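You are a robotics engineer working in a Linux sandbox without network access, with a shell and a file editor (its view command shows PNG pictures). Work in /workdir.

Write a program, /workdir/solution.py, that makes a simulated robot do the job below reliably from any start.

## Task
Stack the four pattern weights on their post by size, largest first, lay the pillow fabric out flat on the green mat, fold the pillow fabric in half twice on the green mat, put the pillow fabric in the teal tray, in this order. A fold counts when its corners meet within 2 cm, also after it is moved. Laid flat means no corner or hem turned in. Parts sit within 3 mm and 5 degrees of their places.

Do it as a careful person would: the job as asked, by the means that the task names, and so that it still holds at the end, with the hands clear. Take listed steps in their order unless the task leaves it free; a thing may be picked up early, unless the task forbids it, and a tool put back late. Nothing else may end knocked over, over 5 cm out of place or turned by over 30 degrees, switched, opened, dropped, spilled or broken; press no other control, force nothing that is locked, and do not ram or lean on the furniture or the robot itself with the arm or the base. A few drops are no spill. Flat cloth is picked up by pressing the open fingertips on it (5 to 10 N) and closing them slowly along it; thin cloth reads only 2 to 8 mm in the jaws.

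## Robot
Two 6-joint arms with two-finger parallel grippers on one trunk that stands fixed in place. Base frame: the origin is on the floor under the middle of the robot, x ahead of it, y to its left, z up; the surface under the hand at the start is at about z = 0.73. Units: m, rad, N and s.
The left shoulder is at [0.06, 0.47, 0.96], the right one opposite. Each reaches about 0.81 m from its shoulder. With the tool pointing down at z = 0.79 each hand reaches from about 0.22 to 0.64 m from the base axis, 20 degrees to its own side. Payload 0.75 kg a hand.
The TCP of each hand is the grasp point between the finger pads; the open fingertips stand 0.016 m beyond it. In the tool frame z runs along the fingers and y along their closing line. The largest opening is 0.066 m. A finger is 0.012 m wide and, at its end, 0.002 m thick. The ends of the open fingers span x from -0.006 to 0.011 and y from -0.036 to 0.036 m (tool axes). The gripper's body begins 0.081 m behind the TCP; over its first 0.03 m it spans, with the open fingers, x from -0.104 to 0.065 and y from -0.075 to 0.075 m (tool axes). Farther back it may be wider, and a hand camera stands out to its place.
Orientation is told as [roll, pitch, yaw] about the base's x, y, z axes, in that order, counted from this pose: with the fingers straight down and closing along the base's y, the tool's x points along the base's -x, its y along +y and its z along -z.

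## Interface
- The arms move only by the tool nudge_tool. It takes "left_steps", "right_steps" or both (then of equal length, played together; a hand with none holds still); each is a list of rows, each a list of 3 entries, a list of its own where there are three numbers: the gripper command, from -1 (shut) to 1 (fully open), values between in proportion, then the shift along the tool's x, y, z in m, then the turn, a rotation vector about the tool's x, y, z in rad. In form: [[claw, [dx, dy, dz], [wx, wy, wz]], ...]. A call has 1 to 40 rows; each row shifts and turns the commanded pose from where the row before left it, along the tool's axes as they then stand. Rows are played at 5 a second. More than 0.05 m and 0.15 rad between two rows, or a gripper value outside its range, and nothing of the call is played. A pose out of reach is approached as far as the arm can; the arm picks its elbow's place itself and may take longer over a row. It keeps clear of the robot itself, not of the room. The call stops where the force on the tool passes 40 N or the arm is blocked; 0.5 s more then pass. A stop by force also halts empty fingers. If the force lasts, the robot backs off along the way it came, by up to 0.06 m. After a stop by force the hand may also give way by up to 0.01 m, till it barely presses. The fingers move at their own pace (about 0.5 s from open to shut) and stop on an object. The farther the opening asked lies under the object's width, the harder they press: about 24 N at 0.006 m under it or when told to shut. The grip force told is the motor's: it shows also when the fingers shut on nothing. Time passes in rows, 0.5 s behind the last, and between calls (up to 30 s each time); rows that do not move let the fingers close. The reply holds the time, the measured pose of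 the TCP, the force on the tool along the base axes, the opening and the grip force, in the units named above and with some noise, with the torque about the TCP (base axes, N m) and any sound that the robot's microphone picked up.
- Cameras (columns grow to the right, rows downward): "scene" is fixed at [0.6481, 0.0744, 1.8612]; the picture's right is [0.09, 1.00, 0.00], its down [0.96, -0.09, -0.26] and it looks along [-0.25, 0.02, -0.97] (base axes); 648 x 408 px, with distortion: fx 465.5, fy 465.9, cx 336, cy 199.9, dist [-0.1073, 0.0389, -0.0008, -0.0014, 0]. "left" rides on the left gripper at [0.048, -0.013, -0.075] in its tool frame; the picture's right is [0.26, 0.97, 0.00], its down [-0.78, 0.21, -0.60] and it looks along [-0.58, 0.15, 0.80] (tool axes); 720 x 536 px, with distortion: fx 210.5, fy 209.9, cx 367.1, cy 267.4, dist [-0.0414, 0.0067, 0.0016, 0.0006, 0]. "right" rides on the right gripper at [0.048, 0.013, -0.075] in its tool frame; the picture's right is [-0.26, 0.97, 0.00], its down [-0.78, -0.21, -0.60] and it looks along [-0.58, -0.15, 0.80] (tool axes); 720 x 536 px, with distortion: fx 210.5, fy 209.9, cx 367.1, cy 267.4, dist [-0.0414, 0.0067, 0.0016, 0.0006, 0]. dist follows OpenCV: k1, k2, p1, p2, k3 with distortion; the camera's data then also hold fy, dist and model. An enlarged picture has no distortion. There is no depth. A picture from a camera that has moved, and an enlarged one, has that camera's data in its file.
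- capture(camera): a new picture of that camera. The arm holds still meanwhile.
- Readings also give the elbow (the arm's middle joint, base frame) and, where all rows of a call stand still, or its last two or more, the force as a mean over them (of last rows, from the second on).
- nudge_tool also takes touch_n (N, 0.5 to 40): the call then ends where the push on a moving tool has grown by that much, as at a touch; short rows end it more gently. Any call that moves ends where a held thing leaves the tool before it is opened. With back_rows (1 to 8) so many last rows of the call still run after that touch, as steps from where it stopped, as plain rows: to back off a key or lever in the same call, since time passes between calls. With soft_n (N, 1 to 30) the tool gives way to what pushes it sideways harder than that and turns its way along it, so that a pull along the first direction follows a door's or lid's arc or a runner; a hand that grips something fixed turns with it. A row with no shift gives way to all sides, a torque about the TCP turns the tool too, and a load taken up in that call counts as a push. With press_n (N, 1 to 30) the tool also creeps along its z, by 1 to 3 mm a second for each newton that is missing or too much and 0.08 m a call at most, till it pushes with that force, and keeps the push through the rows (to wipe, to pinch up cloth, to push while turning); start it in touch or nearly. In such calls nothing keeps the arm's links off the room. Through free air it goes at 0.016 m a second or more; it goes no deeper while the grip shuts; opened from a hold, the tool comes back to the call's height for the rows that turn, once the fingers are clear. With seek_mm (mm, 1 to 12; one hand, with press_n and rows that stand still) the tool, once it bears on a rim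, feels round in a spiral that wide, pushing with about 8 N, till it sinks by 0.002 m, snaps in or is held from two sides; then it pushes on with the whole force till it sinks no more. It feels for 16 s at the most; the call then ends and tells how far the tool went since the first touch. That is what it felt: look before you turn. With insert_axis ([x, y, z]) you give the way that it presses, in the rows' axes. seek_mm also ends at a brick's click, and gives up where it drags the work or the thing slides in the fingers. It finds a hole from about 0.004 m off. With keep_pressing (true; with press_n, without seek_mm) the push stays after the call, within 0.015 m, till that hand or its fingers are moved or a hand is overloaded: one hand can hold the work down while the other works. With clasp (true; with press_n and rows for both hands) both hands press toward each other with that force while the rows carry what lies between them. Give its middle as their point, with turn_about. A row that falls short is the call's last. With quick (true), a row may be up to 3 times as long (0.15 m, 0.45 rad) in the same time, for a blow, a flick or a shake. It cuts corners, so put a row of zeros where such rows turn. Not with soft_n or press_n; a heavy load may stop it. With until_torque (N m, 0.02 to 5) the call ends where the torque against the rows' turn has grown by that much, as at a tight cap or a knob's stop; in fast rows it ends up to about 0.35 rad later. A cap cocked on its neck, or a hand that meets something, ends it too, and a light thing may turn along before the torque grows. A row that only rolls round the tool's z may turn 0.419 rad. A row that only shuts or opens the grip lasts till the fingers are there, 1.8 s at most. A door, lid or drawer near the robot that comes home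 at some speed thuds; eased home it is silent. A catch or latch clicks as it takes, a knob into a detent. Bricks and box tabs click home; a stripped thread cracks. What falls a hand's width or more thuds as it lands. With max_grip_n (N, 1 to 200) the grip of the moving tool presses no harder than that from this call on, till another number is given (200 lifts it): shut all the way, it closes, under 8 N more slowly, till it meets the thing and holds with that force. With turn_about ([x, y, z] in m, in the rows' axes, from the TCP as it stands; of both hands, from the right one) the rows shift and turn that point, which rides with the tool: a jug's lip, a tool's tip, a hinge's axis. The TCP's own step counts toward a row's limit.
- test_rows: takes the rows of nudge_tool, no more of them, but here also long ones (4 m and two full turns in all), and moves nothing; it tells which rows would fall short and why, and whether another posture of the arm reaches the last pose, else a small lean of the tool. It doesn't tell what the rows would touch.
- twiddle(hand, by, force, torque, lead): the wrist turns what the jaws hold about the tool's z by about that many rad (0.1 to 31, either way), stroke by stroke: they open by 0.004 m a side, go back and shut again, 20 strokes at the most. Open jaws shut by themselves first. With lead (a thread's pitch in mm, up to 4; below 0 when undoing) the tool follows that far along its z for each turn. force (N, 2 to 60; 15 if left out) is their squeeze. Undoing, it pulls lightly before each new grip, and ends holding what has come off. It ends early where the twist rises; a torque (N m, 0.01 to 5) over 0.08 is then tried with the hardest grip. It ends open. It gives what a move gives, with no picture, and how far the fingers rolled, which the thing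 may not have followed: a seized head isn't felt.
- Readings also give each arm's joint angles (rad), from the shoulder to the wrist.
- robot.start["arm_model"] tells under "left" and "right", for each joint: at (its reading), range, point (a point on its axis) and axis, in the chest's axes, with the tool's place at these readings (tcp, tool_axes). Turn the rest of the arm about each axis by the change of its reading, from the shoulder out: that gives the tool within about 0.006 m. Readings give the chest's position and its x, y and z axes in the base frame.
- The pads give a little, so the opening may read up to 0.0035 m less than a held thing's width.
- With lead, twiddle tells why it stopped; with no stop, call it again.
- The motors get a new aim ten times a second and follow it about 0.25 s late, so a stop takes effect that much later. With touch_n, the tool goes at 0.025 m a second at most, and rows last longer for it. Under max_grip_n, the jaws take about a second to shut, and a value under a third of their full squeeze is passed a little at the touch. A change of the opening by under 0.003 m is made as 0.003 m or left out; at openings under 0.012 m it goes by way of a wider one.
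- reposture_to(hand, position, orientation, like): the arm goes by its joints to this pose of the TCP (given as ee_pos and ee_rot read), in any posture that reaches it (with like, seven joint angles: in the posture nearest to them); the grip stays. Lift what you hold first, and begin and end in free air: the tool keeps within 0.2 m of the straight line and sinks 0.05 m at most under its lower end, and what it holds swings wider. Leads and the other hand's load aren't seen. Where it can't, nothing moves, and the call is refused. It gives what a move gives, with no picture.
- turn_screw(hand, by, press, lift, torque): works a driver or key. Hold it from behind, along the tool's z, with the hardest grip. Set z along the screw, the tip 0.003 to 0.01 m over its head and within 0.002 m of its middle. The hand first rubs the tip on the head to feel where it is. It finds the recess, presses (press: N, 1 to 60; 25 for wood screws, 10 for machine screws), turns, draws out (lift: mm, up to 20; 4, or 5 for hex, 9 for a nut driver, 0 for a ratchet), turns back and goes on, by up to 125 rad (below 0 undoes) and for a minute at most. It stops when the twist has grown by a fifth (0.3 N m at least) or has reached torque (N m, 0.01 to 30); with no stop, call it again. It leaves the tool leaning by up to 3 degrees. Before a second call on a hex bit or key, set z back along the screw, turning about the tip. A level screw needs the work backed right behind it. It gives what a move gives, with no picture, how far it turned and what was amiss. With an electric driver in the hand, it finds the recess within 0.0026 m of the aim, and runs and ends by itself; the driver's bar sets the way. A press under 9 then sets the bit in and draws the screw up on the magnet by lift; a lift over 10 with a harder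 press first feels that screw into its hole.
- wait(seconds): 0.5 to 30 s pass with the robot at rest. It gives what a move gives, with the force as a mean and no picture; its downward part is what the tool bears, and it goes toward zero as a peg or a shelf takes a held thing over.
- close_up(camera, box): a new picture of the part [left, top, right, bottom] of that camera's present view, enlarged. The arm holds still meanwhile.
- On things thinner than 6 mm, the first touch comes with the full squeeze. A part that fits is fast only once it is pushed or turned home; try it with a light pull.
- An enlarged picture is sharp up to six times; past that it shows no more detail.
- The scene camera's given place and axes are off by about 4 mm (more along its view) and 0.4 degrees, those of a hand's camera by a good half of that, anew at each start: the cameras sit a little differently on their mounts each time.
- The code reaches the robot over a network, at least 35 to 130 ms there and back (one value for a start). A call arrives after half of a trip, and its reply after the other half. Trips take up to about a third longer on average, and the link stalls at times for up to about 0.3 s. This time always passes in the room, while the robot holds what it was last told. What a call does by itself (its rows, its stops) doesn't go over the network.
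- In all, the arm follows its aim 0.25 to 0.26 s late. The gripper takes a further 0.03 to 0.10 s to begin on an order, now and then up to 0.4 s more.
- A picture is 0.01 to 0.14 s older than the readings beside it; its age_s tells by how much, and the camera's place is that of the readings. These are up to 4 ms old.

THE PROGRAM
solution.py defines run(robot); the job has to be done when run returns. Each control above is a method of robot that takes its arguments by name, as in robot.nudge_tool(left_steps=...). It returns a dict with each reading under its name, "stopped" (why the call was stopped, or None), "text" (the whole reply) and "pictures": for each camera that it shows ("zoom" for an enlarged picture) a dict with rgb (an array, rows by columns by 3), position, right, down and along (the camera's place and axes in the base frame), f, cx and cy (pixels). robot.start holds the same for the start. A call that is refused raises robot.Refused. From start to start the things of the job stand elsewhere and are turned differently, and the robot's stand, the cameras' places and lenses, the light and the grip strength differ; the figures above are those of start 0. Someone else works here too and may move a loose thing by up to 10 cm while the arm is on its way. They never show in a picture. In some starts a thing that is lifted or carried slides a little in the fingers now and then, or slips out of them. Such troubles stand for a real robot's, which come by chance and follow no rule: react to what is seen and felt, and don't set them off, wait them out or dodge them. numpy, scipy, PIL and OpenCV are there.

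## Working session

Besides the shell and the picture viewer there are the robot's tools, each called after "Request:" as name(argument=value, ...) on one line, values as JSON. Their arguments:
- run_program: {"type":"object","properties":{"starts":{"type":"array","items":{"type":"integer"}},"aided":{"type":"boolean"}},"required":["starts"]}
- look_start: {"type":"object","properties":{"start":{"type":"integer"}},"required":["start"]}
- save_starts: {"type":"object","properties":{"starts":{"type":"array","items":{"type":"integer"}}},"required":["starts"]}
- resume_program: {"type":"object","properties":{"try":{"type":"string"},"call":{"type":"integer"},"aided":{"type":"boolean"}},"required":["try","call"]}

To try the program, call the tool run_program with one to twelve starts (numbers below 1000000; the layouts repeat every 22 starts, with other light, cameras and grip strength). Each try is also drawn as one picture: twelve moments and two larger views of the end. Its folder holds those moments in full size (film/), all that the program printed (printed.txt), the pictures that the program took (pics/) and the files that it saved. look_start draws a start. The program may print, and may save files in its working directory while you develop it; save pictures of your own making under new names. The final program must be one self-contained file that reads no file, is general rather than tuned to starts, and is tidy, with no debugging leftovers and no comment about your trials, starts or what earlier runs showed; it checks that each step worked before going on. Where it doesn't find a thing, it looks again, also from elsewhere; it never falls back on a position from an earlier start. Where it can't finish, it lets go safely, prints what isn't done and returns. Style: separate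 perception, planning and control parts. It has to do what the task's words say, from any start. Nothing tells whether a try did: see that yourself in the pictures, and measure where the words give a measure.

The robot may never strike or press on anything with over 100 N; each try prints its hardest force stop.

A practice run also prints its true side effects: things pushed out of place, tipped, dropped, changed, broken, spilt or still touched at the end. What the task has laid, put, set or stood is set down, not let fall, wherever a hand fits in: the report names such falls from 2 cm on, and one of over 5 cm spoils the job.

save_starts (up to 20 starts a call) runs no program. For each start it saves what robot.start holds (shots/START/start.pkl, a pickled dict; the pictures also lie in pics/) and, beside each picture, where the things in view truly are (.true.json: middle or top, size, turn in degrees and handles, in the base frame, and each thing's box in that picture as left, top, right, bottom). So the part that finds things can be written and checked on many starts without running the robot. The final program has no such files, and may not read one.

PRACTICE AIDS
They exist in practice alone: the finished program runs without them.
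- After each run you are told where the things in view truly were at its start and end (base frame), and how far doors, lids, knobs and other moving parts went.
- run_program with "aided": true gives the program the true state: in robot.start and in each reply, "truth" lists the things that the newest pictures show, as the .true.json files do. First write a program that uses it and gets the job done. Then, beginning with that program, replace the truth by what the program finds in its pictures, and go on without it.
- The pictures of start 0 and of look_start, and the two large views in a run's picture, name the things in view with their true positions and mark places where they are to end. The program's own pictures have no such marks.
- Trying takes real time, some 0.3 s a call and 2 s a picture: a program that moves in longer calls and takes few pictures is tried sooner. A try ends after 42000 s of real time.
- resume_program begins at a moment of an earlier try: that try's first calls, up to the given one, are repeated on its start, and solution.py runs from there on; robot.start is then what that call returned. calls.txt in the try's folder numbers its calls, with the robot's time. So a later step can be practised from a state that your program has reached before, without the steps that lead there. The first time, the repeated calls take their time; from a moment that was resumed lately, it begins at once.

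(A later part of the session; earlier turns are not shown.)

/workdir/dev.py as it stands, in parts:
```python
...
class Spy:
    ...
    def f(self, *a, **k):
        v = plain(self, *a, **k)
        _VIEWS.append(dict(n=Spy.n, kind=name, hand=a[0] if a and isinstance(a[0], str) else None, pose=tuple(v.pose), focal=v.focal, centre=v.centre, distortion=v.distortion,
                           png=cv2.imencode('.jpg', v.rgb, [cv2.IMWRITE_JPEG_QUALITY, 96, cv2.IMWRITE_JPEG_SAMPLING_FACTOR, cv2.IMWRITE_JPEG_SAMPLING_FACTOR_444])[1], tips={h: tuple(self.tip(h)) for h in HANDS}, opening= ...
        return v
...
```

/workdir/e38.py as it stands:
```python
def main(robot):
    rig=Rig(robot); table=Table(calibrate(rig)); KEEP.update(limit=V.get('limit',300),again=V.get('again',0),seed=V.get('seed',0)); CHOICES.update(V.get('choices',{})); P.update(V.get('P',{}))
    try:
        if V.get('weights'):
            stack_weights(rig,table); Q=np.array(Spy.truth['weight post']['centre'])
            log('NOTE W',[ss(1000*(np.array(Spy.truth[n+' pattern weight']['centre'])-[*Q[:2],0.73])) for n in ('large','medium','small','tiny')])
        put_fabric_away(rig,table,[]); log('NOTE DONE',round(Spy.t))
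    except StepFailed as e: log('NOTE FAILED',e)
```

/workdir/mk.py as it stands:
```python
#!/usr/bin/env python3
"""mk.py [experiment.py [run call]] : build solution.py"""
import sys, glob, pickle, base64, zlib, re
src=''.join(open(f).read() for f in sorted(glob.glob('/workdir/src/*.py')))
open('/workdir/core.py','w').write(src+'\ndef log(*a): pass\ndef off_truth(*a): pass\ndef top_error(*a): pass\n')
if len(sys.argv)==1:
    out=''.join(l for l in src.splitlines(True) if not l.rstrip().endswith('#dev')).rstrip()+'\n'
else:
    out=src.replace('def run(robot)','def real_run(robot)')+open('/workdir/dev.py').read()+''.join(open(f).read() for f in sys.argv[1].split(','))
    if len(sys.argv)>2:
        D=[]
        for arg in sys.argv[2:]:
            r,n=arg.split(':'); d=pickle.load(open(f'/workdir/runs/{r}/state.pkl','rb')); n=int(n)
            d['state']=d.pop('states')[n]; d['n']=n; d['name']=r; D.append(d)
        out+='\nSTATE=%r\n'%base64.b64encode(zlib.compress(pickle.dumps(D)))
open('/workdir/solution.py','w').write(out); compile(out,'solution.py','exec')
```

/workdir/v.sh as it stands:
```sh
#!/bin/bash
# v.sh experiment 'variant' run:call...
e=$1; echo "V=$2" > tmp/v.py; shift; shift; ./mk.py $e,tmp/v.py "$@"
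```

```bash
cd /workdir && cat src/40_fabric_plan.py; python3 -m pyflakes --version; cat dev.py | head -150
```

```text
# How far inside the rim the fingertips are set down, how wide they open, and the angle from a tip's
# middle line to the pleat that they raise.
Bite = namedtuple("Bite", "margin opening slant")
HEAP_BITE = Bite(0.008, 0.05, 0.0)
# Where a hand has a corner, along and across the corner's middle line, and how it is turned from that line.
Grip = namedtuple("Grip", "offset skew")
HANGING_GRIP = Grip(np.array([0.022, 0.0]), 0.0)
# How much fabric the jaws gather, how hard they press on it, how far they shut, and between which openings
# they then hold a clean pleat: a thinner one lacks a layer, and a thicker one is bunched.
Pleat = namedtuple("Pleat", "width push grip thickness")
CREASE_PLEAT = Pleat(PLEAT_WIDTH, 7.0, 0.001, (0.0013, 0.004))
END_PLEAT = Pleat(0.054, 8.0, FABRIC_GRIP, (0.00215, 0.0052))
PACKET_PLEAT = Pleat(0.04, 10.0, FABRIC_GRIP, (0.0028, 0.0065))
# At the strip's end: how far inside its open and its creased side the hands take it,
# and how far they lean away from each other.
END_INSET = {True: 0.014, False: 0.02}
END_LEAN = {"left": 0.3, "right": 0.45}


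def hem_bite(hand, way):
    """The bite that gathers the end of a hem which both hands will hold, and will lay down going ahead (1) or back (-1)."""
    return Bite(0.01, PLEAT_WIDTH, -way * SIDE[hand] * np.pi / 4)


def plan_pinch(arm, table, place, facing, opening, twist, lean=(0, 0)):
    """The pose that sets both fingertips on the fabric about a place, and what it costs."""
    pose, cost = hand_pose(arm, above(place, table.floor_at(place)), facing, table.obstacles, opening, twist,
                           level=True, inside=table.vessels.get(table.vessel_at(place)), lean=lean)
    return raised(pose, 0.001 + 0.004 * abs(pose.axes[2, 0])), cost


def plan_bite(arm, table, tip, bite, swing=0.0):
    """The pose in which to pinch a tip that will then be turned by some angle, and what it costs."""
    edges = heading(bearing(tip.inward) + np.array([-np.pi / 4, np.pi / 4]))
    outward = bearing(arm.outward(tip.place))
    facing = heading(outward + min((wrapped(bearing(tip.inward) + bite.slant + half - outward) for half in (0, np.pi)),
                                   key=lambda twist: max(1.3 * abs(twist), abs(twist + swing))))
    for freedom in (1.5, 0.2):
        place = tip.place + (bite.margin + bite.opening / 2 * np.abs(edges @ leftward(facing))) @ edges
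        pose, cost = plan_pinch(arm, table, place, facing, bite.opening, freedom)
        facing = facing_of(pose)
    return pose, cost


def grip_on(corner, pose):
    return Grip(np.array([corner.inward, leftward(corner.inward)]) @ (pose.point[:2] - corner.place),
                bearing(facing_of(pose)) - bearing(corner.inward))


def plan_release(arm, table, grip, corner):
    """The pose in which a hand has a held corner in a given place."""
    place = corner.place + grip.offset @ [corner.inward, leftward(corner.inward)]
    return plan_pinch(arm, table, place, heading(bearing(corner.inward) + grip.skew), PLEAT_WIDTH, 0.8)[0]


def plan_scoop(arm, table, seen, width):
    """The pose with one fingertip on the mat before the packet's closed end, and the other on its four layers."""
    ahead, way = seen.box.axes.T
    return plan_pinch(arm, table, seen.rim_toward(way) + (0.005 - width / 2) * way, ahead, width, 0.0)[0]


def plan_tray_entry(tray):
    """The poses through which the hand draws the packet over the tray's nearer end wall and onto its floor.

    The fingers end up leaning, so that they clear the far wall and the held end falls outward."""
    ahead = tray.axes[:, 0]
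    return [Pose(above(tray.place((0.004, past - tray.size[1] / 2)), height), turn(lean * np.r_[ahead, 0]) @ hand_axes(ahead))
            for past, height, lean in ((-0.05, 0.09, 0.0), (0.04, 0.1, 0.0), (0.15, 0.09, 0.2), (0.205, 0.03, 0.35), (0.207, 0.013, 0.35))]


def plan_heap_grip(arms, table, seen, tried):
    """The hand and the place on its rim by which to lift a heap of fabric, away from places tried in vain.

    In a vessel the fingers have most room at the middle of a side."""
    tips, vessel = seen.corners() + seen.tips(), table.vessels.get(table.vessel_at(seen.middle))
    if vessel:
        floor = vessel.outline.grown(-0.012)
        tips = [Tip(floor.place(side * floor.size / 2 + aside * leftward(side)), -floor.axes @ side, np.pi + 3 * abs(aside))
                for side, aside in product(heading(np.arange(4) * np.pi / 2), (-0.035, -0.012, 0.012, 0.035))]

    def cost(option):
        hand, tip = option
        return (0.03 * plan_bite(arms[hand], table, tip, HEAP_BITE)[1] + 0.5 * abs(tip.angle - np.pi / 2)
                + 2 * abs(table.mat.local(tip.place)[1]) + 0.8 * tip.place[0]
                + 0.2 * sum(length(tip.place - place) < 0.015 for place in tried))

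    return min(product(HANDS, tips), key=cost)


def crowding(table, spot):
    """By how much the flat fabric on a spot would come too near to what stands around."""
    rim = np.linspace(spot.corners, np.roll(spot.corners, 1, axis=0), 16)
    return max(0.015 - clearance(table.obstacles, above(rim)).min(), 0)


def plan_spot(table):
    """Where the flat fabric is to lie: on the mat, near the robot, and clear of what stands around."""
    mat, tall = table.mat, [thing for thing in table.obstacles if thing.height > 0.02]

    def cost(spot):
        elbow_room = clearance(tall, above(spot.corners))
        return (30 * crowding(table, spot) + 30 * max(0.015 - mat.depth(spot.corners).min(), 0)
                + 30 * np.sum(np.maximum(0.09 - elbow_room, 0) ** 2) + abs(spot.middle[0] - 0.46) + 3 * spot.yaw ** 2
                + 0.5 * abs(mat.local(spot.middle)[1]))

    return min((Rectangle(mat.place((x, y)), FABRIC_SIZE, mat.yaw + yaw) for x, y, yaw in product(
        np.arange(-0.04, 0.041, 0.01), np.arange(-0.05, 0.051, 0.005), np.arange(-0.2, 0.21, 0.04))), key=cost)


def next_corner(arms, table, seen, points, keepers):
    """Once the fabric has been trailed away from the robot by two points, of which the keepers' are corners: the hand
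    that is to keep its corner, and the corner that shares a long hem with that, or None if it is hidden."""
    def chord(keeper, tip):
        return length(above(tip.place) - points[keeper])

    options = [(keeper, tip) for keeper, tip in product(keepers, seen.tips())
               if tip.angle < 2.1 and tip.place[0] < seen.rim[:, 0].min() + 0.08
               and max(0.29, chord(OTHER[keeper], tip) - 0.02) < chord(keeper, tip) < 0.45
               and plan_bite(arms[OTHER[keeper]], table, tip, hem_bite(OTHER[keeper], -1))[1] < 10]
    return min(options, key=lambda option: abs(chord(*option) - HEM_SPAN - 0.03), default=(keepers[0], None))


def plan_relay(arms, table, seen, ways):
    """By which hem to lay spread fabric down again, far (1) or near (-1), after some ways have been tried in vain:
    the better one, unless that does not help; None if it had better be unfurled afresh."""
    options = [way for way in (-1, 1) if seen.is_spread() and len(ways) < 5 and all(
        plan_bite(arms[hand], table, corner, hem_bite(hand, way))[1] < 10 for hand, corner in seen.hem(way).items())]
    return min(options, key=lambda way: seen.disorder(way) + 0.02 * ways.count(way), default=None)


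def plan_stretch(seen, line):
    """The strokes, by hand, that draw the fabric taut between a right and a left corner."""
    right, left = (seen.corners()[index] for index in line)
    pull = unit(left.place - right.place) * np.clip(seen.shortfall(line) / 2 + 0.004, 0.005, 0.04)
    return {hand: (corner.place + 0.035 * corner.inward, SIDE[hand] * pull) for hand, corner in zip(HANDS, (left, right))}


def plan_stroke(arm, table, place, shift):
    """The pose in which shut fingertips begin a stroke, and what it costs."""
    floor, inside = table.floor_at(place), table.vessels.get(table.vessel_at(place))
    pose, cost = max((hand_pose(arm, above(end, floor), None, table.obstacles, STROKING_JAWS, 1.5, inside=inside)
                      for end in (place, place + shift)), key=lambda option: option[1])
    return Pose(above(place, floor + 0.002), pose.axes), cost


def plan_rub(arms, table, seen, index):
    """How to roll a turned-in corner open: the hand that rubs outward over it, its shift, and where both hands
    begin, as the other one holds the fabric down; None if they cannot get there."""
    hand, corner, outward = HANDS[index < 2], seen.corners()[index].place, seen.box.diagonals[index]
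    plans = {OTHER[hand]: plan_stroke(arms[OTHER[hand]], table, corner - 0.28 * outward, np.zeros(2)),
             hand: plan_stroke(arms[hand], table, corner - 0.035 * outward, 0.065 * outward)}
    if max(cost for _, cost in plans.values()) < 10:
        return hand, 0.065 * outward, {side: pose for side, (pose, _) in plans.items()}
    return None


def plan_crease_grips(arms, table, seen):
    """The poses that pinch the flat fabric near the middles of its short hems; None if they are out of reach."""
    middles = np.array([corner.place for corner in seen.corners()])[np.array([(2, 3), (0, 1)])].mean(1)
    grips = {}
    for hand, middle in zip(HANDS, middles):
        inward = SIDE[hand] * unit(middles[1] - middles[0])
        end = next(place for place in middle + np.arange(-0.03, 0.2, 0.001)[:, None] * inward if seen.depth(place) > 0)
        grips[hand], cost = plan_pinch(arms[hand], table, end + 0.03 * inward, inward, CREASE_PLEAT.width, 0.0)
        log('cost', cost, grips[hand].point, grips[hand].axes[:, 2])  #dev
        if cost > 10:
            return None
    return grips


def plan_trail(grips, ahead):
    """The poses through which two hands lift the fabric by its crease, and trail it down toward the robot:
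    so far that both halves are drawn straight."""
    middle = (grips["left"].point + grips["right"].point) / 2
    stations = [(0.0, 0.17), (0.135, 0.17), (0.12, 0.143), (0.05, 0.123), (0.0, 0.08), (-0.05, 0.02), (-0.12, 0.008)]
    paths = {hand: [] for hand in HANDS}
    for (way, height), (hand, grip) in product(stations, grips.items()):
        place = middle[:2] + way * ahead
        tilt = turn(-np.clip(3 * (place[0] - 0.47), 0, 0.7) * np.r_[leftward(ahead), 0])
        paths[hand].append(Pose(above(place, height) + grip.point - middle, tilt @ grip.axes))
    return {hand: path[:2] for hand, path in paths.items()}, {hand: path[2:] for hand, path in paths.items()}


def turning_stages(table, lying, goal):
    """The places through which folded fabric is slid and turned to a goal, giving way sideways to what stands around."""
    stages = []
    for share in np.linspace(0, 1, 12):
        stage = Rectangle((1 - share) * lying.middle + share * goal.middle, lying.size, (1 - share) * lying.yaw + share * goal.yaw)
        room = min(share, 1 - share) * 0.2
        stages.append(min((stage._replace(middle=stage.middle + [0, aside]) for aside in np.linspace(-room, room, 21)),
                          key=lambda option: 30 * crowding(table, option) + length(option.middle - stage.middle)))
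    return stages


def plan_strip_turn(arms, table, lying, side):
    """The poses through which shut fingertips turn the strip, till the end that lay on one side points at the robot."""
    goal = Rectangle(np.array([0.492, 0.005 + table.mat.middle[1] / 4]), None, SIDE[side] * 1.59)
    paths = {hand: [] for hand in HANDS}
    for stage, hand in product(turning_stages(table, lying, goal), HANDS):
        place = stage.place((0.0, SIDE[hand] * (0.13 if hand == side else 0.095)))
        facing = heading(stage.yaw - goal.yaw / 2 - 0.75 * SIDE[hand])
        pose, _ = hand_pose(arms[hand], above(place, 0.002), facing, table.obstacles, STROKING_JAWS, lean=0.3 * arms[hand].outward(place))
        paths[hand].append(raised(pose, 0.005 * length(pose.axes[2, :2])))
    return paths


def plan_end_grips(seen, side):
    """The poses with one fingertip on the mat before the strip's near end and the other on both its layers,
    and the way along the strip. Its open side is given."""
    corners = seen.hem(-1)
    across = unit(corners["left"].place - corners["right"].place)
    ahead, grips = -leftward(across), {}
    for hand, corner in corners.items():
        inward = -SIDE[hand] * across
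        place = corner.place + END_INSET[hand == side] * inward
        edge = (seen.nearest(place + 0.004 * inward - 0.005 * ahead) - place) @ ahead
        grips[hand] = Pose(above(place + (edge + END_PLEAT.width / 2 - 0.006) * ahead, 0.0045),
                           turn(-0.05 * np.r_[across, 0]) @ hand_axes(across, END_LEAN[hand], inward))
    return grips, ahead


def plan_end_carry(arms, table, grips, middle, ahead, stations):
    """The poses through which both hands carry the strip's end. A station tells how far the end goes ahead of
    a place, how high it is, and how far the fingers point back, so that the end will fall forward."""
    across, half = leftward(ahead), 0.505 * length(grips["left"].point - grips["right"].point)
    paths = {hand: [] for hand in HANDS}
    for (way, height, tilt), hand in product(stations, HANDS):
        point = above(middle + way * ahead + SIDE[hand] * half * across, height)
        options = [Pose(point, turn(back * np.r_[across, 0]) @ hand_axes(across, END_LEAN[hand] + more, -SIDE[hand] * across))
                   for back in np.arange(tilt, -0.31, -0.05) for more in (0.0, 0.07, 0.14)]
        paths[hand].append(next((pose for pose in options if arms[hand].overreach(*pose) < -0.004), options[-1]))
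    return paths


def plan_end_place(lower, points, side, thickness):
    """From the strip's far half and the hands that hold its near end: its loose corner, and the middle of the place
    where that end belongs. The thicker the pleat is at the creased side, the farther the end will spring."""
    corners = {hand: lower.tip_toward(np.array([1.0, SIDE[hand]])).place for hand in HANDS}
    ahead = unit(sum(corners[hand] - points[hand][:2] for hand in HANDS))
    corner = LooseCorner(corners[side], np.array([-ahead, -SIDE[side] * leftward(ahead)]))
    inward = 5.5 * max(thickness - 0.003, 0.0), END_INSET[True] + 0.5 * length(points["left"] - points["right"])
    return corner, corner.place + inward @ corner.axes


def over_corner(corner, inward, height):
    """An upright hand at some way inside a packet's loose corner, with its jaws closing along the long hems."""
    return Pose(above(corner.place + inward @ corner.axes, height), hand_axes(-leftward(corner.axes[0])))


def plan_end_press(arm, corner):
    """The way by which shut fingertips come down from behind on the packet's open end, near its loose corner."""
    points = [above(corner.place + (back, 0.011) @ corner.axes, height)
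              for back, height in ((0.05, 0.04), (0.045, 0.02), (0.016, 0.016), (0.016, 0.005))]
    return [Pose(point, reaching(arm, points[-1], corner.axes[1]).axes) for point in points]


def plan_tug(packet, corner):
    """The poses that pin the packet's inner layer, where it stands out at the closed end, and that bear on the uppermost one."""
    along, inward = corner.axes
    places = {"left": packet.tip_toward(0.6 * along - inward).place + [-0.014, 0.008] @ corner.axes,
              "right": corner.place + [0.07, 0.016] @ corner.axes}
    return {hand: Pose(above(place, 0.003), hand_axes(-leftward(along), 0.33, -SIDE[hand] * along)) for hand, place in places.items()}


def plan_corner_looks(corner):
    """Two poses from which a hand's camera looks down on a loose corner, past the walls of a tray."""
    return [shifted(over_corner(corner, (back, 0.025), 0.1), -0.05 * leftward(corner.axes[0])) for back in (0.02, 0.11)]


def plan_packet_turn(arm, table, lying):
    """The poses through which the left hand's open fingertips turn the packet, till it lies before the tray
    with its closed end toward that."""
    tray, mat = table.vessels["teal tray"].outline, table.mat
    place = mat.place(np.clip(mat.local(tray.place((0.0, -0.34))), (-0.115, -0.13), (0.05, 0.13)))
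    return [plan_pinch(arm, table, stage.middle, heading(stage.yaw - 0.2), FULL_OPENING, 0.0)[0]
            for stage in turning_stages(table, lying, Rectangle(place, None, tray.yaw - np.pi / 2))]


def held_across(spot, ahead, span, height):
    """Both hands' points when they hold an edge across a spot, some way ahead of its middle."""
    return {hand: above(spot.place((ahead, SIDE[hand] * span / 2)), height) for hand in HANDS}


def landing(drop, height):
    """For fabric that hangs down by a drop: how far short of its place and how high the held edge
    goes on the way down, so that the rest trails out behind it."""
    return [(drop + 0.05, drop + 0.04), (drop + 0.05, drop + 0.015), (0.78 * drop, 0.78 * drop),
            (0.03, 0.02 + height), (0.0, height)]


def plan_carry(arms, table, facings, stations):
    """Each holding hand's poses through stations, which tell the fingertips' points by hand.

    Two hands that hold the fabric up lean away from each other, so that they keep clear of it."""
    paths = {hand: [] for hand in stations[0]}
    for station in stations:
        middle = np.mean(list(station.values()), axis=0)
        for hand, point in station.items():
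            lean = unit((middle - point)[:2]) * max(point[2] - TABLE_Z, 1.2 - 7 * length((middle - point)[:2]))
            outward = bearing(arms[hand].outward(point))
            facing = heading(outward + np.clip(wrapped(bearing(facings[hand]) - outward), -2.4, 2.4))
            paths[hand].append(hand_pose(arms[hand], point, facing, table.obstacles, 0.03, 0.3, lean=lean,
                                         inside=table.vessels.get(table.vessel_at(point)))[0])
    return paths




# ---------------------------------------------------------------- development hooks
import pickle, time, base64, zlib, traceback
np.set_printoptions(precision=4, suppress=True, linewidth=220)
_LOG = open('log.txt', 'w'); _VIEWS = []; _T0 = time.time()
def log(*a): print(f'[{Spy.n} {Spy.t:.0f}s {time.time()-_T0:.0f}r]', *a, file=_LOG, flush=True)
class Spy:
    n = 0; t = 0.; truth = {}; rig = None; states = {}
    def __init__(s, robot): s._r = robot; s.start = robot.start; s.Refused = robot.Refused; Spy.truth = {t['name']: t for t in robot.start.get('truth', [])}
    def __getattr__(s, name):
        def call(**kw):
            Spy.n += 1
            r = getattr(s._r, name)(**kw); Spy.t = r.get('t', Spy.t)
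            Spy.truth.update({t['name']: t for t in r.get('truth', [])})
            extra = [l for l in r['text'].split('\n') if not l.startswith(('t:', 'left_', 'right_', 'chest', 'left joints', 'right joints', 'taken', 'stops so far')) and 'of its own' not in l]
            if extra: log('   >>', name, extra)
            if Spy.rig is not None:
                d = {k: v for k, v in Spy.rig.__dict__.items() if k in ('command', 'aim', 'lead', 'jaws', 'reading', 'adrift')}
                if 't' in r: d['reading'] = r
                d['reading'] = {k: v for k, v in d['reading'].items() if k not in ('pictures', 'truth', 'text', 'arm_model')}
                d['command'] = {h: tuple(p) for h, p in d['command'].items()}
                Spy.states[Spy.n] = pickle.dumps(d)
            return r
        return call
def _spy_view(name):
    plain = getattr(Rig, name)
    def f(self, *a, **k):
        v = plain(self, *a, **k)
        _VIEWS.append(dict(n=Spy.n, kind=name, hand=a[0] if a and isinstance(a[0], str) else None, pose=tuple(v.pose), focal=v.focal, centre=v.centre, distortion=v.distortion,
                           png=cv2.imencode('.jpg', v.rgb, [cv2.IMWRITE_JPEG_QUALITY, 96, cv2.IMWRITE_JPEG_SAMPLING_FACTOR, cv2.IMWRITE_JPEG_SAMPLING_FACTOR_444])[1], tips={h: tuple(self.tip(h)) for h in HANDS}, opening={h: self.opening(h) for h in HANDS}, truth=dict(Spy.truth)))
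        return v
    setattr(Rig, name, f)
_spy_view('hand_view'); _spy_view('scene_view')
_plain_init = Rig.__init__
def _init(self, robot): _plain_init(self, robot); Spy.rig = self
Rig.__init__ = _init
def where(rig, *hands):
    for h in hands or HANDS:
        t, g = rig.tip(h), rig.goal(h)
        log('  ', h, t.point, 'err', (1000 * (t.point - g.point)).round(1), np.degrees(turn_vector(t.axes @ g.axes.T)).round(1), 'F', rig.reading[h + '_wrist_force'], 'o', rig.opening(h), 'q', rig.angles(h).round(2))
def fab():
    f = Spy.truth.get('pillow fabric')
    if f: log('   fabric', f['own_corners'], 'open', f['lies_open'], 'top', f['top_z'], {k: v for k, v in f.items() if k not in ('name', 'corners', 'own_corners', 'lies_open', 'top_z', 'centre')}); return np.array(f['own_corners'])
def off_truth(name, p):
    name = {0.058: 'large', 0.05: 'medium', 0.042: 'small', 0.034: 'tiny'}[name] + ' pattern weight' if not isinstance(name, str) else {'basket': 'remnant basket', 'weight tray': 'pattern weight tray'}.get(name, name)
    if name in Spy.truth and 'off' in KEEP: return 'off', (1000 * (p - KEEP['off'][:2] - Spy.truth[name]['centre'][:2])).round(1).tolist(), Spy.truth[name]['centre'][2]
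KEEP = {}
def restore(robot):
    D = pickle.loads(zlib.decompress(base64.b64decode(STATE)))
    key = lambda r: np.r_[r['t'], r['left_ee_pos'], r['right_ee_pos']]
    d = min(D, key=lambda d: np.abs(key(pickle.loads(d['state'])['reading']) - key(robot.start)).sum()); Spy.which = D.index(d) if 0 else [x is d for x in D].index(True)
    log('resumed', d['name'], d['n'], key(pickle.loads(d['state'])['reading']) - key(robot.start))
    real = robot.start; robot.start = d['start']
    for p in robot.start['pictures'].values(): p['rgb'] = np.zeros(p['rgb'], np.uint8)
    rig = Rig(robot); rig.__dict__.update(pickle.loads(d['state'])); rig.command = {h: Pose(*p) for h, p in rig.command.items()}
    for h in HANDS: rig.arms[h].errors = d['errors'][h]
    rig.gains = d.get('gains', rig.gains)
    rig.scene.pose = Pose(*d['scene']); Spy.n = d['n']; KEEP.update(d['keep'])
    return rig, Rectangle(*KEEP['mat'])
def run(robot):
    spy = Spy(robot)
    try: main(spy)
    except BaseException: log(traceback.format_exc()); print(traceback.format_exc()[-600:])
    rig = Spy.rig; st = dict(spy.start); st['pictures'] = {c: {**p, 'rgb': p['rgb'].shape} for c, p in st['pictures'].items()}
    pickle.dump(dict(start=st, states=Spy.states, errors={h: rig.arms[h].errors for h in HANDS}, scene=tuple(rig.scene.pose), gains=rig.gains, keep=KEEP), open('state.pkl', 'wb'))
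    pickle.dump(_VIEWS, open('views.pkl', 'wb')); log('end')
FOCALS=[465,328,323,335,377,316,358,452,301,287,336,358,420,373,321,294,409,330,454,510,494,323]
def variant(rig, starts):
    return int(np.argmin([abs(FOCALS[s] + 0.5 - rig.scene.focal[0]) for s in starts]))
def true_obstacles():
    out = []; off = KEEP['off'][:2]
    for name, size, h in (('teal tray', None, 0.04), ('remnant basket', None, 0.06), ('pattern weight tray', None, 0.012), ('weight post', 0.088, 0.012), ('weight post', 0.05, 0.084)):
        t = Spy.truth.get(name)
        if t: out.append(Obstacle(Rectangle.around(Rectangle(np.array(t['centre'][:2]) + off, np.array([size, size] if size else t['size'][:2]), 0 if size else np.radians(t['yaw'])).corners), h))
        else: log('no truth of', name)
    return out
def gaps():
    if not Spy.truth: return
    C = np.array(Spy.truth['pillow fabric']['own_corners']); D = 1000 * length(C[:, None] - C[None]); log('   GAPS', [int(D[a, b]) for a, b in ((0, 1), (1, 2), (2, 3), (3, 0), (0, 2), (1, 3))])

def held_corners(rig):
    if not Spy.truth: return ''
    C=np.array(Spy.truth['pillow fabric']['own_corners'])+KEEP['off']
    return ' '.join(f"{h[0]}{np.argmin(d)}:{1000*d.min():.0f}" for h in HANDS for d in [length(C-rig.tip(h).point)])
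def tip_error(rig,h,tip):
    if not Spy.truth: return tip
    C=np.array(Spy.truth['pillow fabric']['own_corners'])+KEEP['off']; k=np.argmin(C[:,2]); top=rig.tip(OTHER[h]).point
    return str((1000*(top[2]-C[:,2])).round().astype(int).tolist()).replace(' ','')+('None' if tip is None else str((1000*(tip-C[k])@turn(bearing(rig.arms[h].outward(top))*UP)).round().astype(int).tolist()).replace(' ',''))
def which_corner(tip):
    if not Spy.truth: return ''
    d=length(TC()-tip.place); return f'c{np.argmin(d)}:{1000*d.min():.0f}'
def TC(): return np.array(Spy.truth['pillow fabric']['own_corners'])[:,:2]+KEEP['off'][:2]
def cg(tag=''):
    if not Spy.truth: return
    C=np.array(Spy.truth['pillow fabric']['own_corners']); C=1000*(C-[0,0,.73]); D=length(C[:,None]-C[None])
    if D.max()>200: out=pairs()
    else: out=[int(D.max())]+(C-[*C[:,:2].mean(0),0]).round().astype(int).tolist()
    log('NOTE',tag+str(out).replace(' ',''))
def mark():
    if Spy.truth: C=np.array(Spy.truth['pillow fabric']['own_corners']); k=sorted(np.argsort(C[:,2])[:2],key=lambda i:C[i,1]); KEEP['mark']=(k,C[k,:2])
def moved():
    if Spy.truth: k,B=KEEP['mark']; log('NOTE mv'+str((1000*(np.array(Spy.truth['pillow fabric']['own_corners'])[k,:2]-B)).round().astype(int).tolist()).replace(' ',''))
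def top_error(place):
    if not Spy.truth: return ''
    C=np.array(Spy.truth['pillow fabric']['own_corners'])+KEEP['off']; k=np.argmax(C[:,2]-(length(C[:,:2]-place)>0.06))
    return str((1000*(place-C[k,:2])).round().astype(int).tolist()).replace(' ','')
def resumed(robot):
    rig,mat=restore(robot); table=Table(mat); view=rig.scene_view()
    for name,t in (('teal tray','teal tray'),('basket','remnant basket'),('weight tray','pattern weight tray')):
        table.see_vessel(view,name,np.array(Spy.truth[t]['centre'][:2]) if t in Spy.truth else np.array([.65,.33]),0.1)
    survey(rig,table); return rig,table
def polar(tag):
    f=Spy.truth['pillow fabric']; C=1000*np.array(f['own_corners']); m=C[:,:2].mean(0); r=unit(m-1000*np.array(f['centre'][:2]))
    P=(C[:,:2]-m)@np.array([r,leftward(r)]).T; s=lambda v:str(v.round().astype(int).tolist()).replace(' ','')
    log('NOTE',tag,int(length(C[:,None]-C[None]).max()),'r'+s(P[:,0]),'t'+s(P[:,1]),'z'+s(C[:,2]-730))
def modes(tag):
    if not Spy.truth: return
    f=Spy.truth['pillow fabric']; C=1000*np.array(f['own_corners']); m=C[:,:2].mean(0); r=unit(m-1000*np.array(f['centre'][:2]))
    P=(C[:,:2]-m)@np.array([r,leftward(r)*KEEP.get('tsign',1)]).T; s=lambda v:str(v.round().astype(int).tolist()).replace(' ','')
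    M=np.array([[1,-1,-1,1],[-1,-1,1,1],[1,-1,1,-1]])/2   # half c0c3 - c1c2, inner - outer, skew
    log('NOTE',tag,int(length(C[:,None]-C[None]).max()),'r'+s(M@P[:,0])+'t'+s(M@P[:,1])+'z%d'%(C[:,2].max()-730))
def TC3(): return 1000*np.array(Spy.truth['pillow fabric']['own_corners'])
def ss(v): return str(np.round(v).astype(int).tolist()).replace(' ','')
def pairs(): C=TC3(); return ss(C[0]-C[1])+ss(C[3]-C[2])
P=dict(b1=0.002,t1=0.,bl=0.002,br=0.002,inset=0.025,lean=0.5,swing=0)
CHOICES={}
def draw(rig):
    rng=KEEP.setdefault('rng',np.random.default_rng(int(rig.scene.focal[0]*100)+KEEP.get('seed',0)))
    for k,v in CHOICES.items(): P[k]=v[rng.integers(len(v))]
    log('NOTE P',' '.join(f'{k}={P[k]}' for k in CHOICES))
def swing_test(rig,fold):
    g={h:rig.goal(h) for h in HANDS}
    if P['swing'] and fold is FIRST_FOLD and g['left'].point[2]>0.85:
        cg('pre'); rig.move({h:[raised(shifted(g[h],[d,0]),0.02) for d in [0,-0.092]*4] for h in HANDS},speed=0.24,rest=4); rig.move(g,speed=0.1,rest=3)
def true_slant():
    if not Spy.truth: return ''
    d=TC()[1]-TC()[3]; return np.sign(d[0]*d[1])
def halves():
    C=TC3(); j=int(np.argsort(length(C-C[0]))[1]); KEEP['H']=np.array([1 if i in (0,j) else -1 for i in range(4)]); KEEP['L']=np.array([1 if i in (0,4-j) else -1 for i in range(4)])
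    KEEP['L']*=1 if KEEP['L']@C[:,2]>0 else -1
def md(tag,r):
    """modes along r (from the crease to the ends) and t (from the first crease to the hems): half, outer-inner, skew"""
    C=TC3(); r=unit(np.array(r,float)); t=leftward(r); t=t*np.sign(t@(C[:,:2].mean(0)-1000*np.array(Spy.truth['pillow fabric']['centre'][:2])))
    H=KEEP['H']*(1 if KEEP['H']@C[:,2]>0 else -1); M=np.array([H,KEEP['L'],[1,-1,1,-1]])/2
    log('NOTE',tag,int(length(C[:,None]-C[None]).max()),'r'+ss(M@C[:,:2]@r)+'t'+ss(M@C[:,:2]@t)+'z'+ss(C[:,2]-730))
def two(tag):
    if not Spy.truth: return
    C=TC3(); j=np.argsort(length(C-C[0]))[1]; k,l=[i for i in (1,2,3) if i!=j]; log('NOTE',tag,f'0-{j}'+ss(C[0]-C[j])+f'{k}-{l}'+ss(C[k]-C[l]))
python3.13: No module named pyflakes
```

```bash
cd /workdir && cat > tmp/undef.py <<'E'
import ast, sys, builtins, symtable
src=open(sys.argv[1]).read(); top=symtable.symtable(src,'s','exec')
defined={s.get_name() for s in top.get_symbols() if s.is_assigned() or s.is_imported() or s.is_namespace()}|set(dir(builtins))
used=set()
def walk(t):
    for s in t.get_symbols():
        if s.is_referenced() and (s.is_global() or t is top):
            used.add(s.get_name())
            if s.get_name() not in defined: print('undefined',s.get_name(),'in',t.get_name())
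        if t is not top and s.is_local() and s.is_assigned() and not s.is_referenced() and not s.is_free() and s.get_name()!='_' and not any(s.get_name() in [x.get_name() for x in c.get_symbols()] for c in t.get_children()) and t.get_type()=='function': print('unused local',s.get_name(),'in',t.get_name())
    for c in t.get_children(): walk(c)
walk(top)
print('unused globals',sorted(n for n in defined-set(dir(builtins))-used))
tree=ast.parse(src); attrs={n.attr for n in ast.walk(tree) if isinstance(n,ast.Attribute)}
print('unused methods',[f'{c.name}.{f.name}' for c in tree.body if isinstance(c,ast.ClassDef) for f in c.body if isinstance(f,ast.FunctionDef) and f.name not in attrs and not f.name.startswith('__')])
E
./mk.py && python3 tmp/undef.py solution.py; wc solution.py; ./v.sh e38.py 'dict(limit=1000)' && python3 tmp/undef.py solution.py | grep undefined
```

```text
unused local waves in phases
unused local run in find_rim
unused local across in hem_corners
unused local run in __init__
unused local local in hanging_tip
unused local lowest in overreach
unused local share in plan_leg
unused local ahead in plan_tray_entry
unused local floor in plan_heap_grip
unused local pull in plan_stretch
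unused local point in plan_end_carry
unused local chest in __init__
unused local again in press_down
unused local view in seek_weight
unused local first in trail
unused local ahead in hold_out
unused local across in hold_out
unused local way in take_pleats
unused globals ['run']
unused methods []
  2279  13606 113409 solution.py
undefined STATE in restore
undefined FIRST_FOLD in swing_test
```

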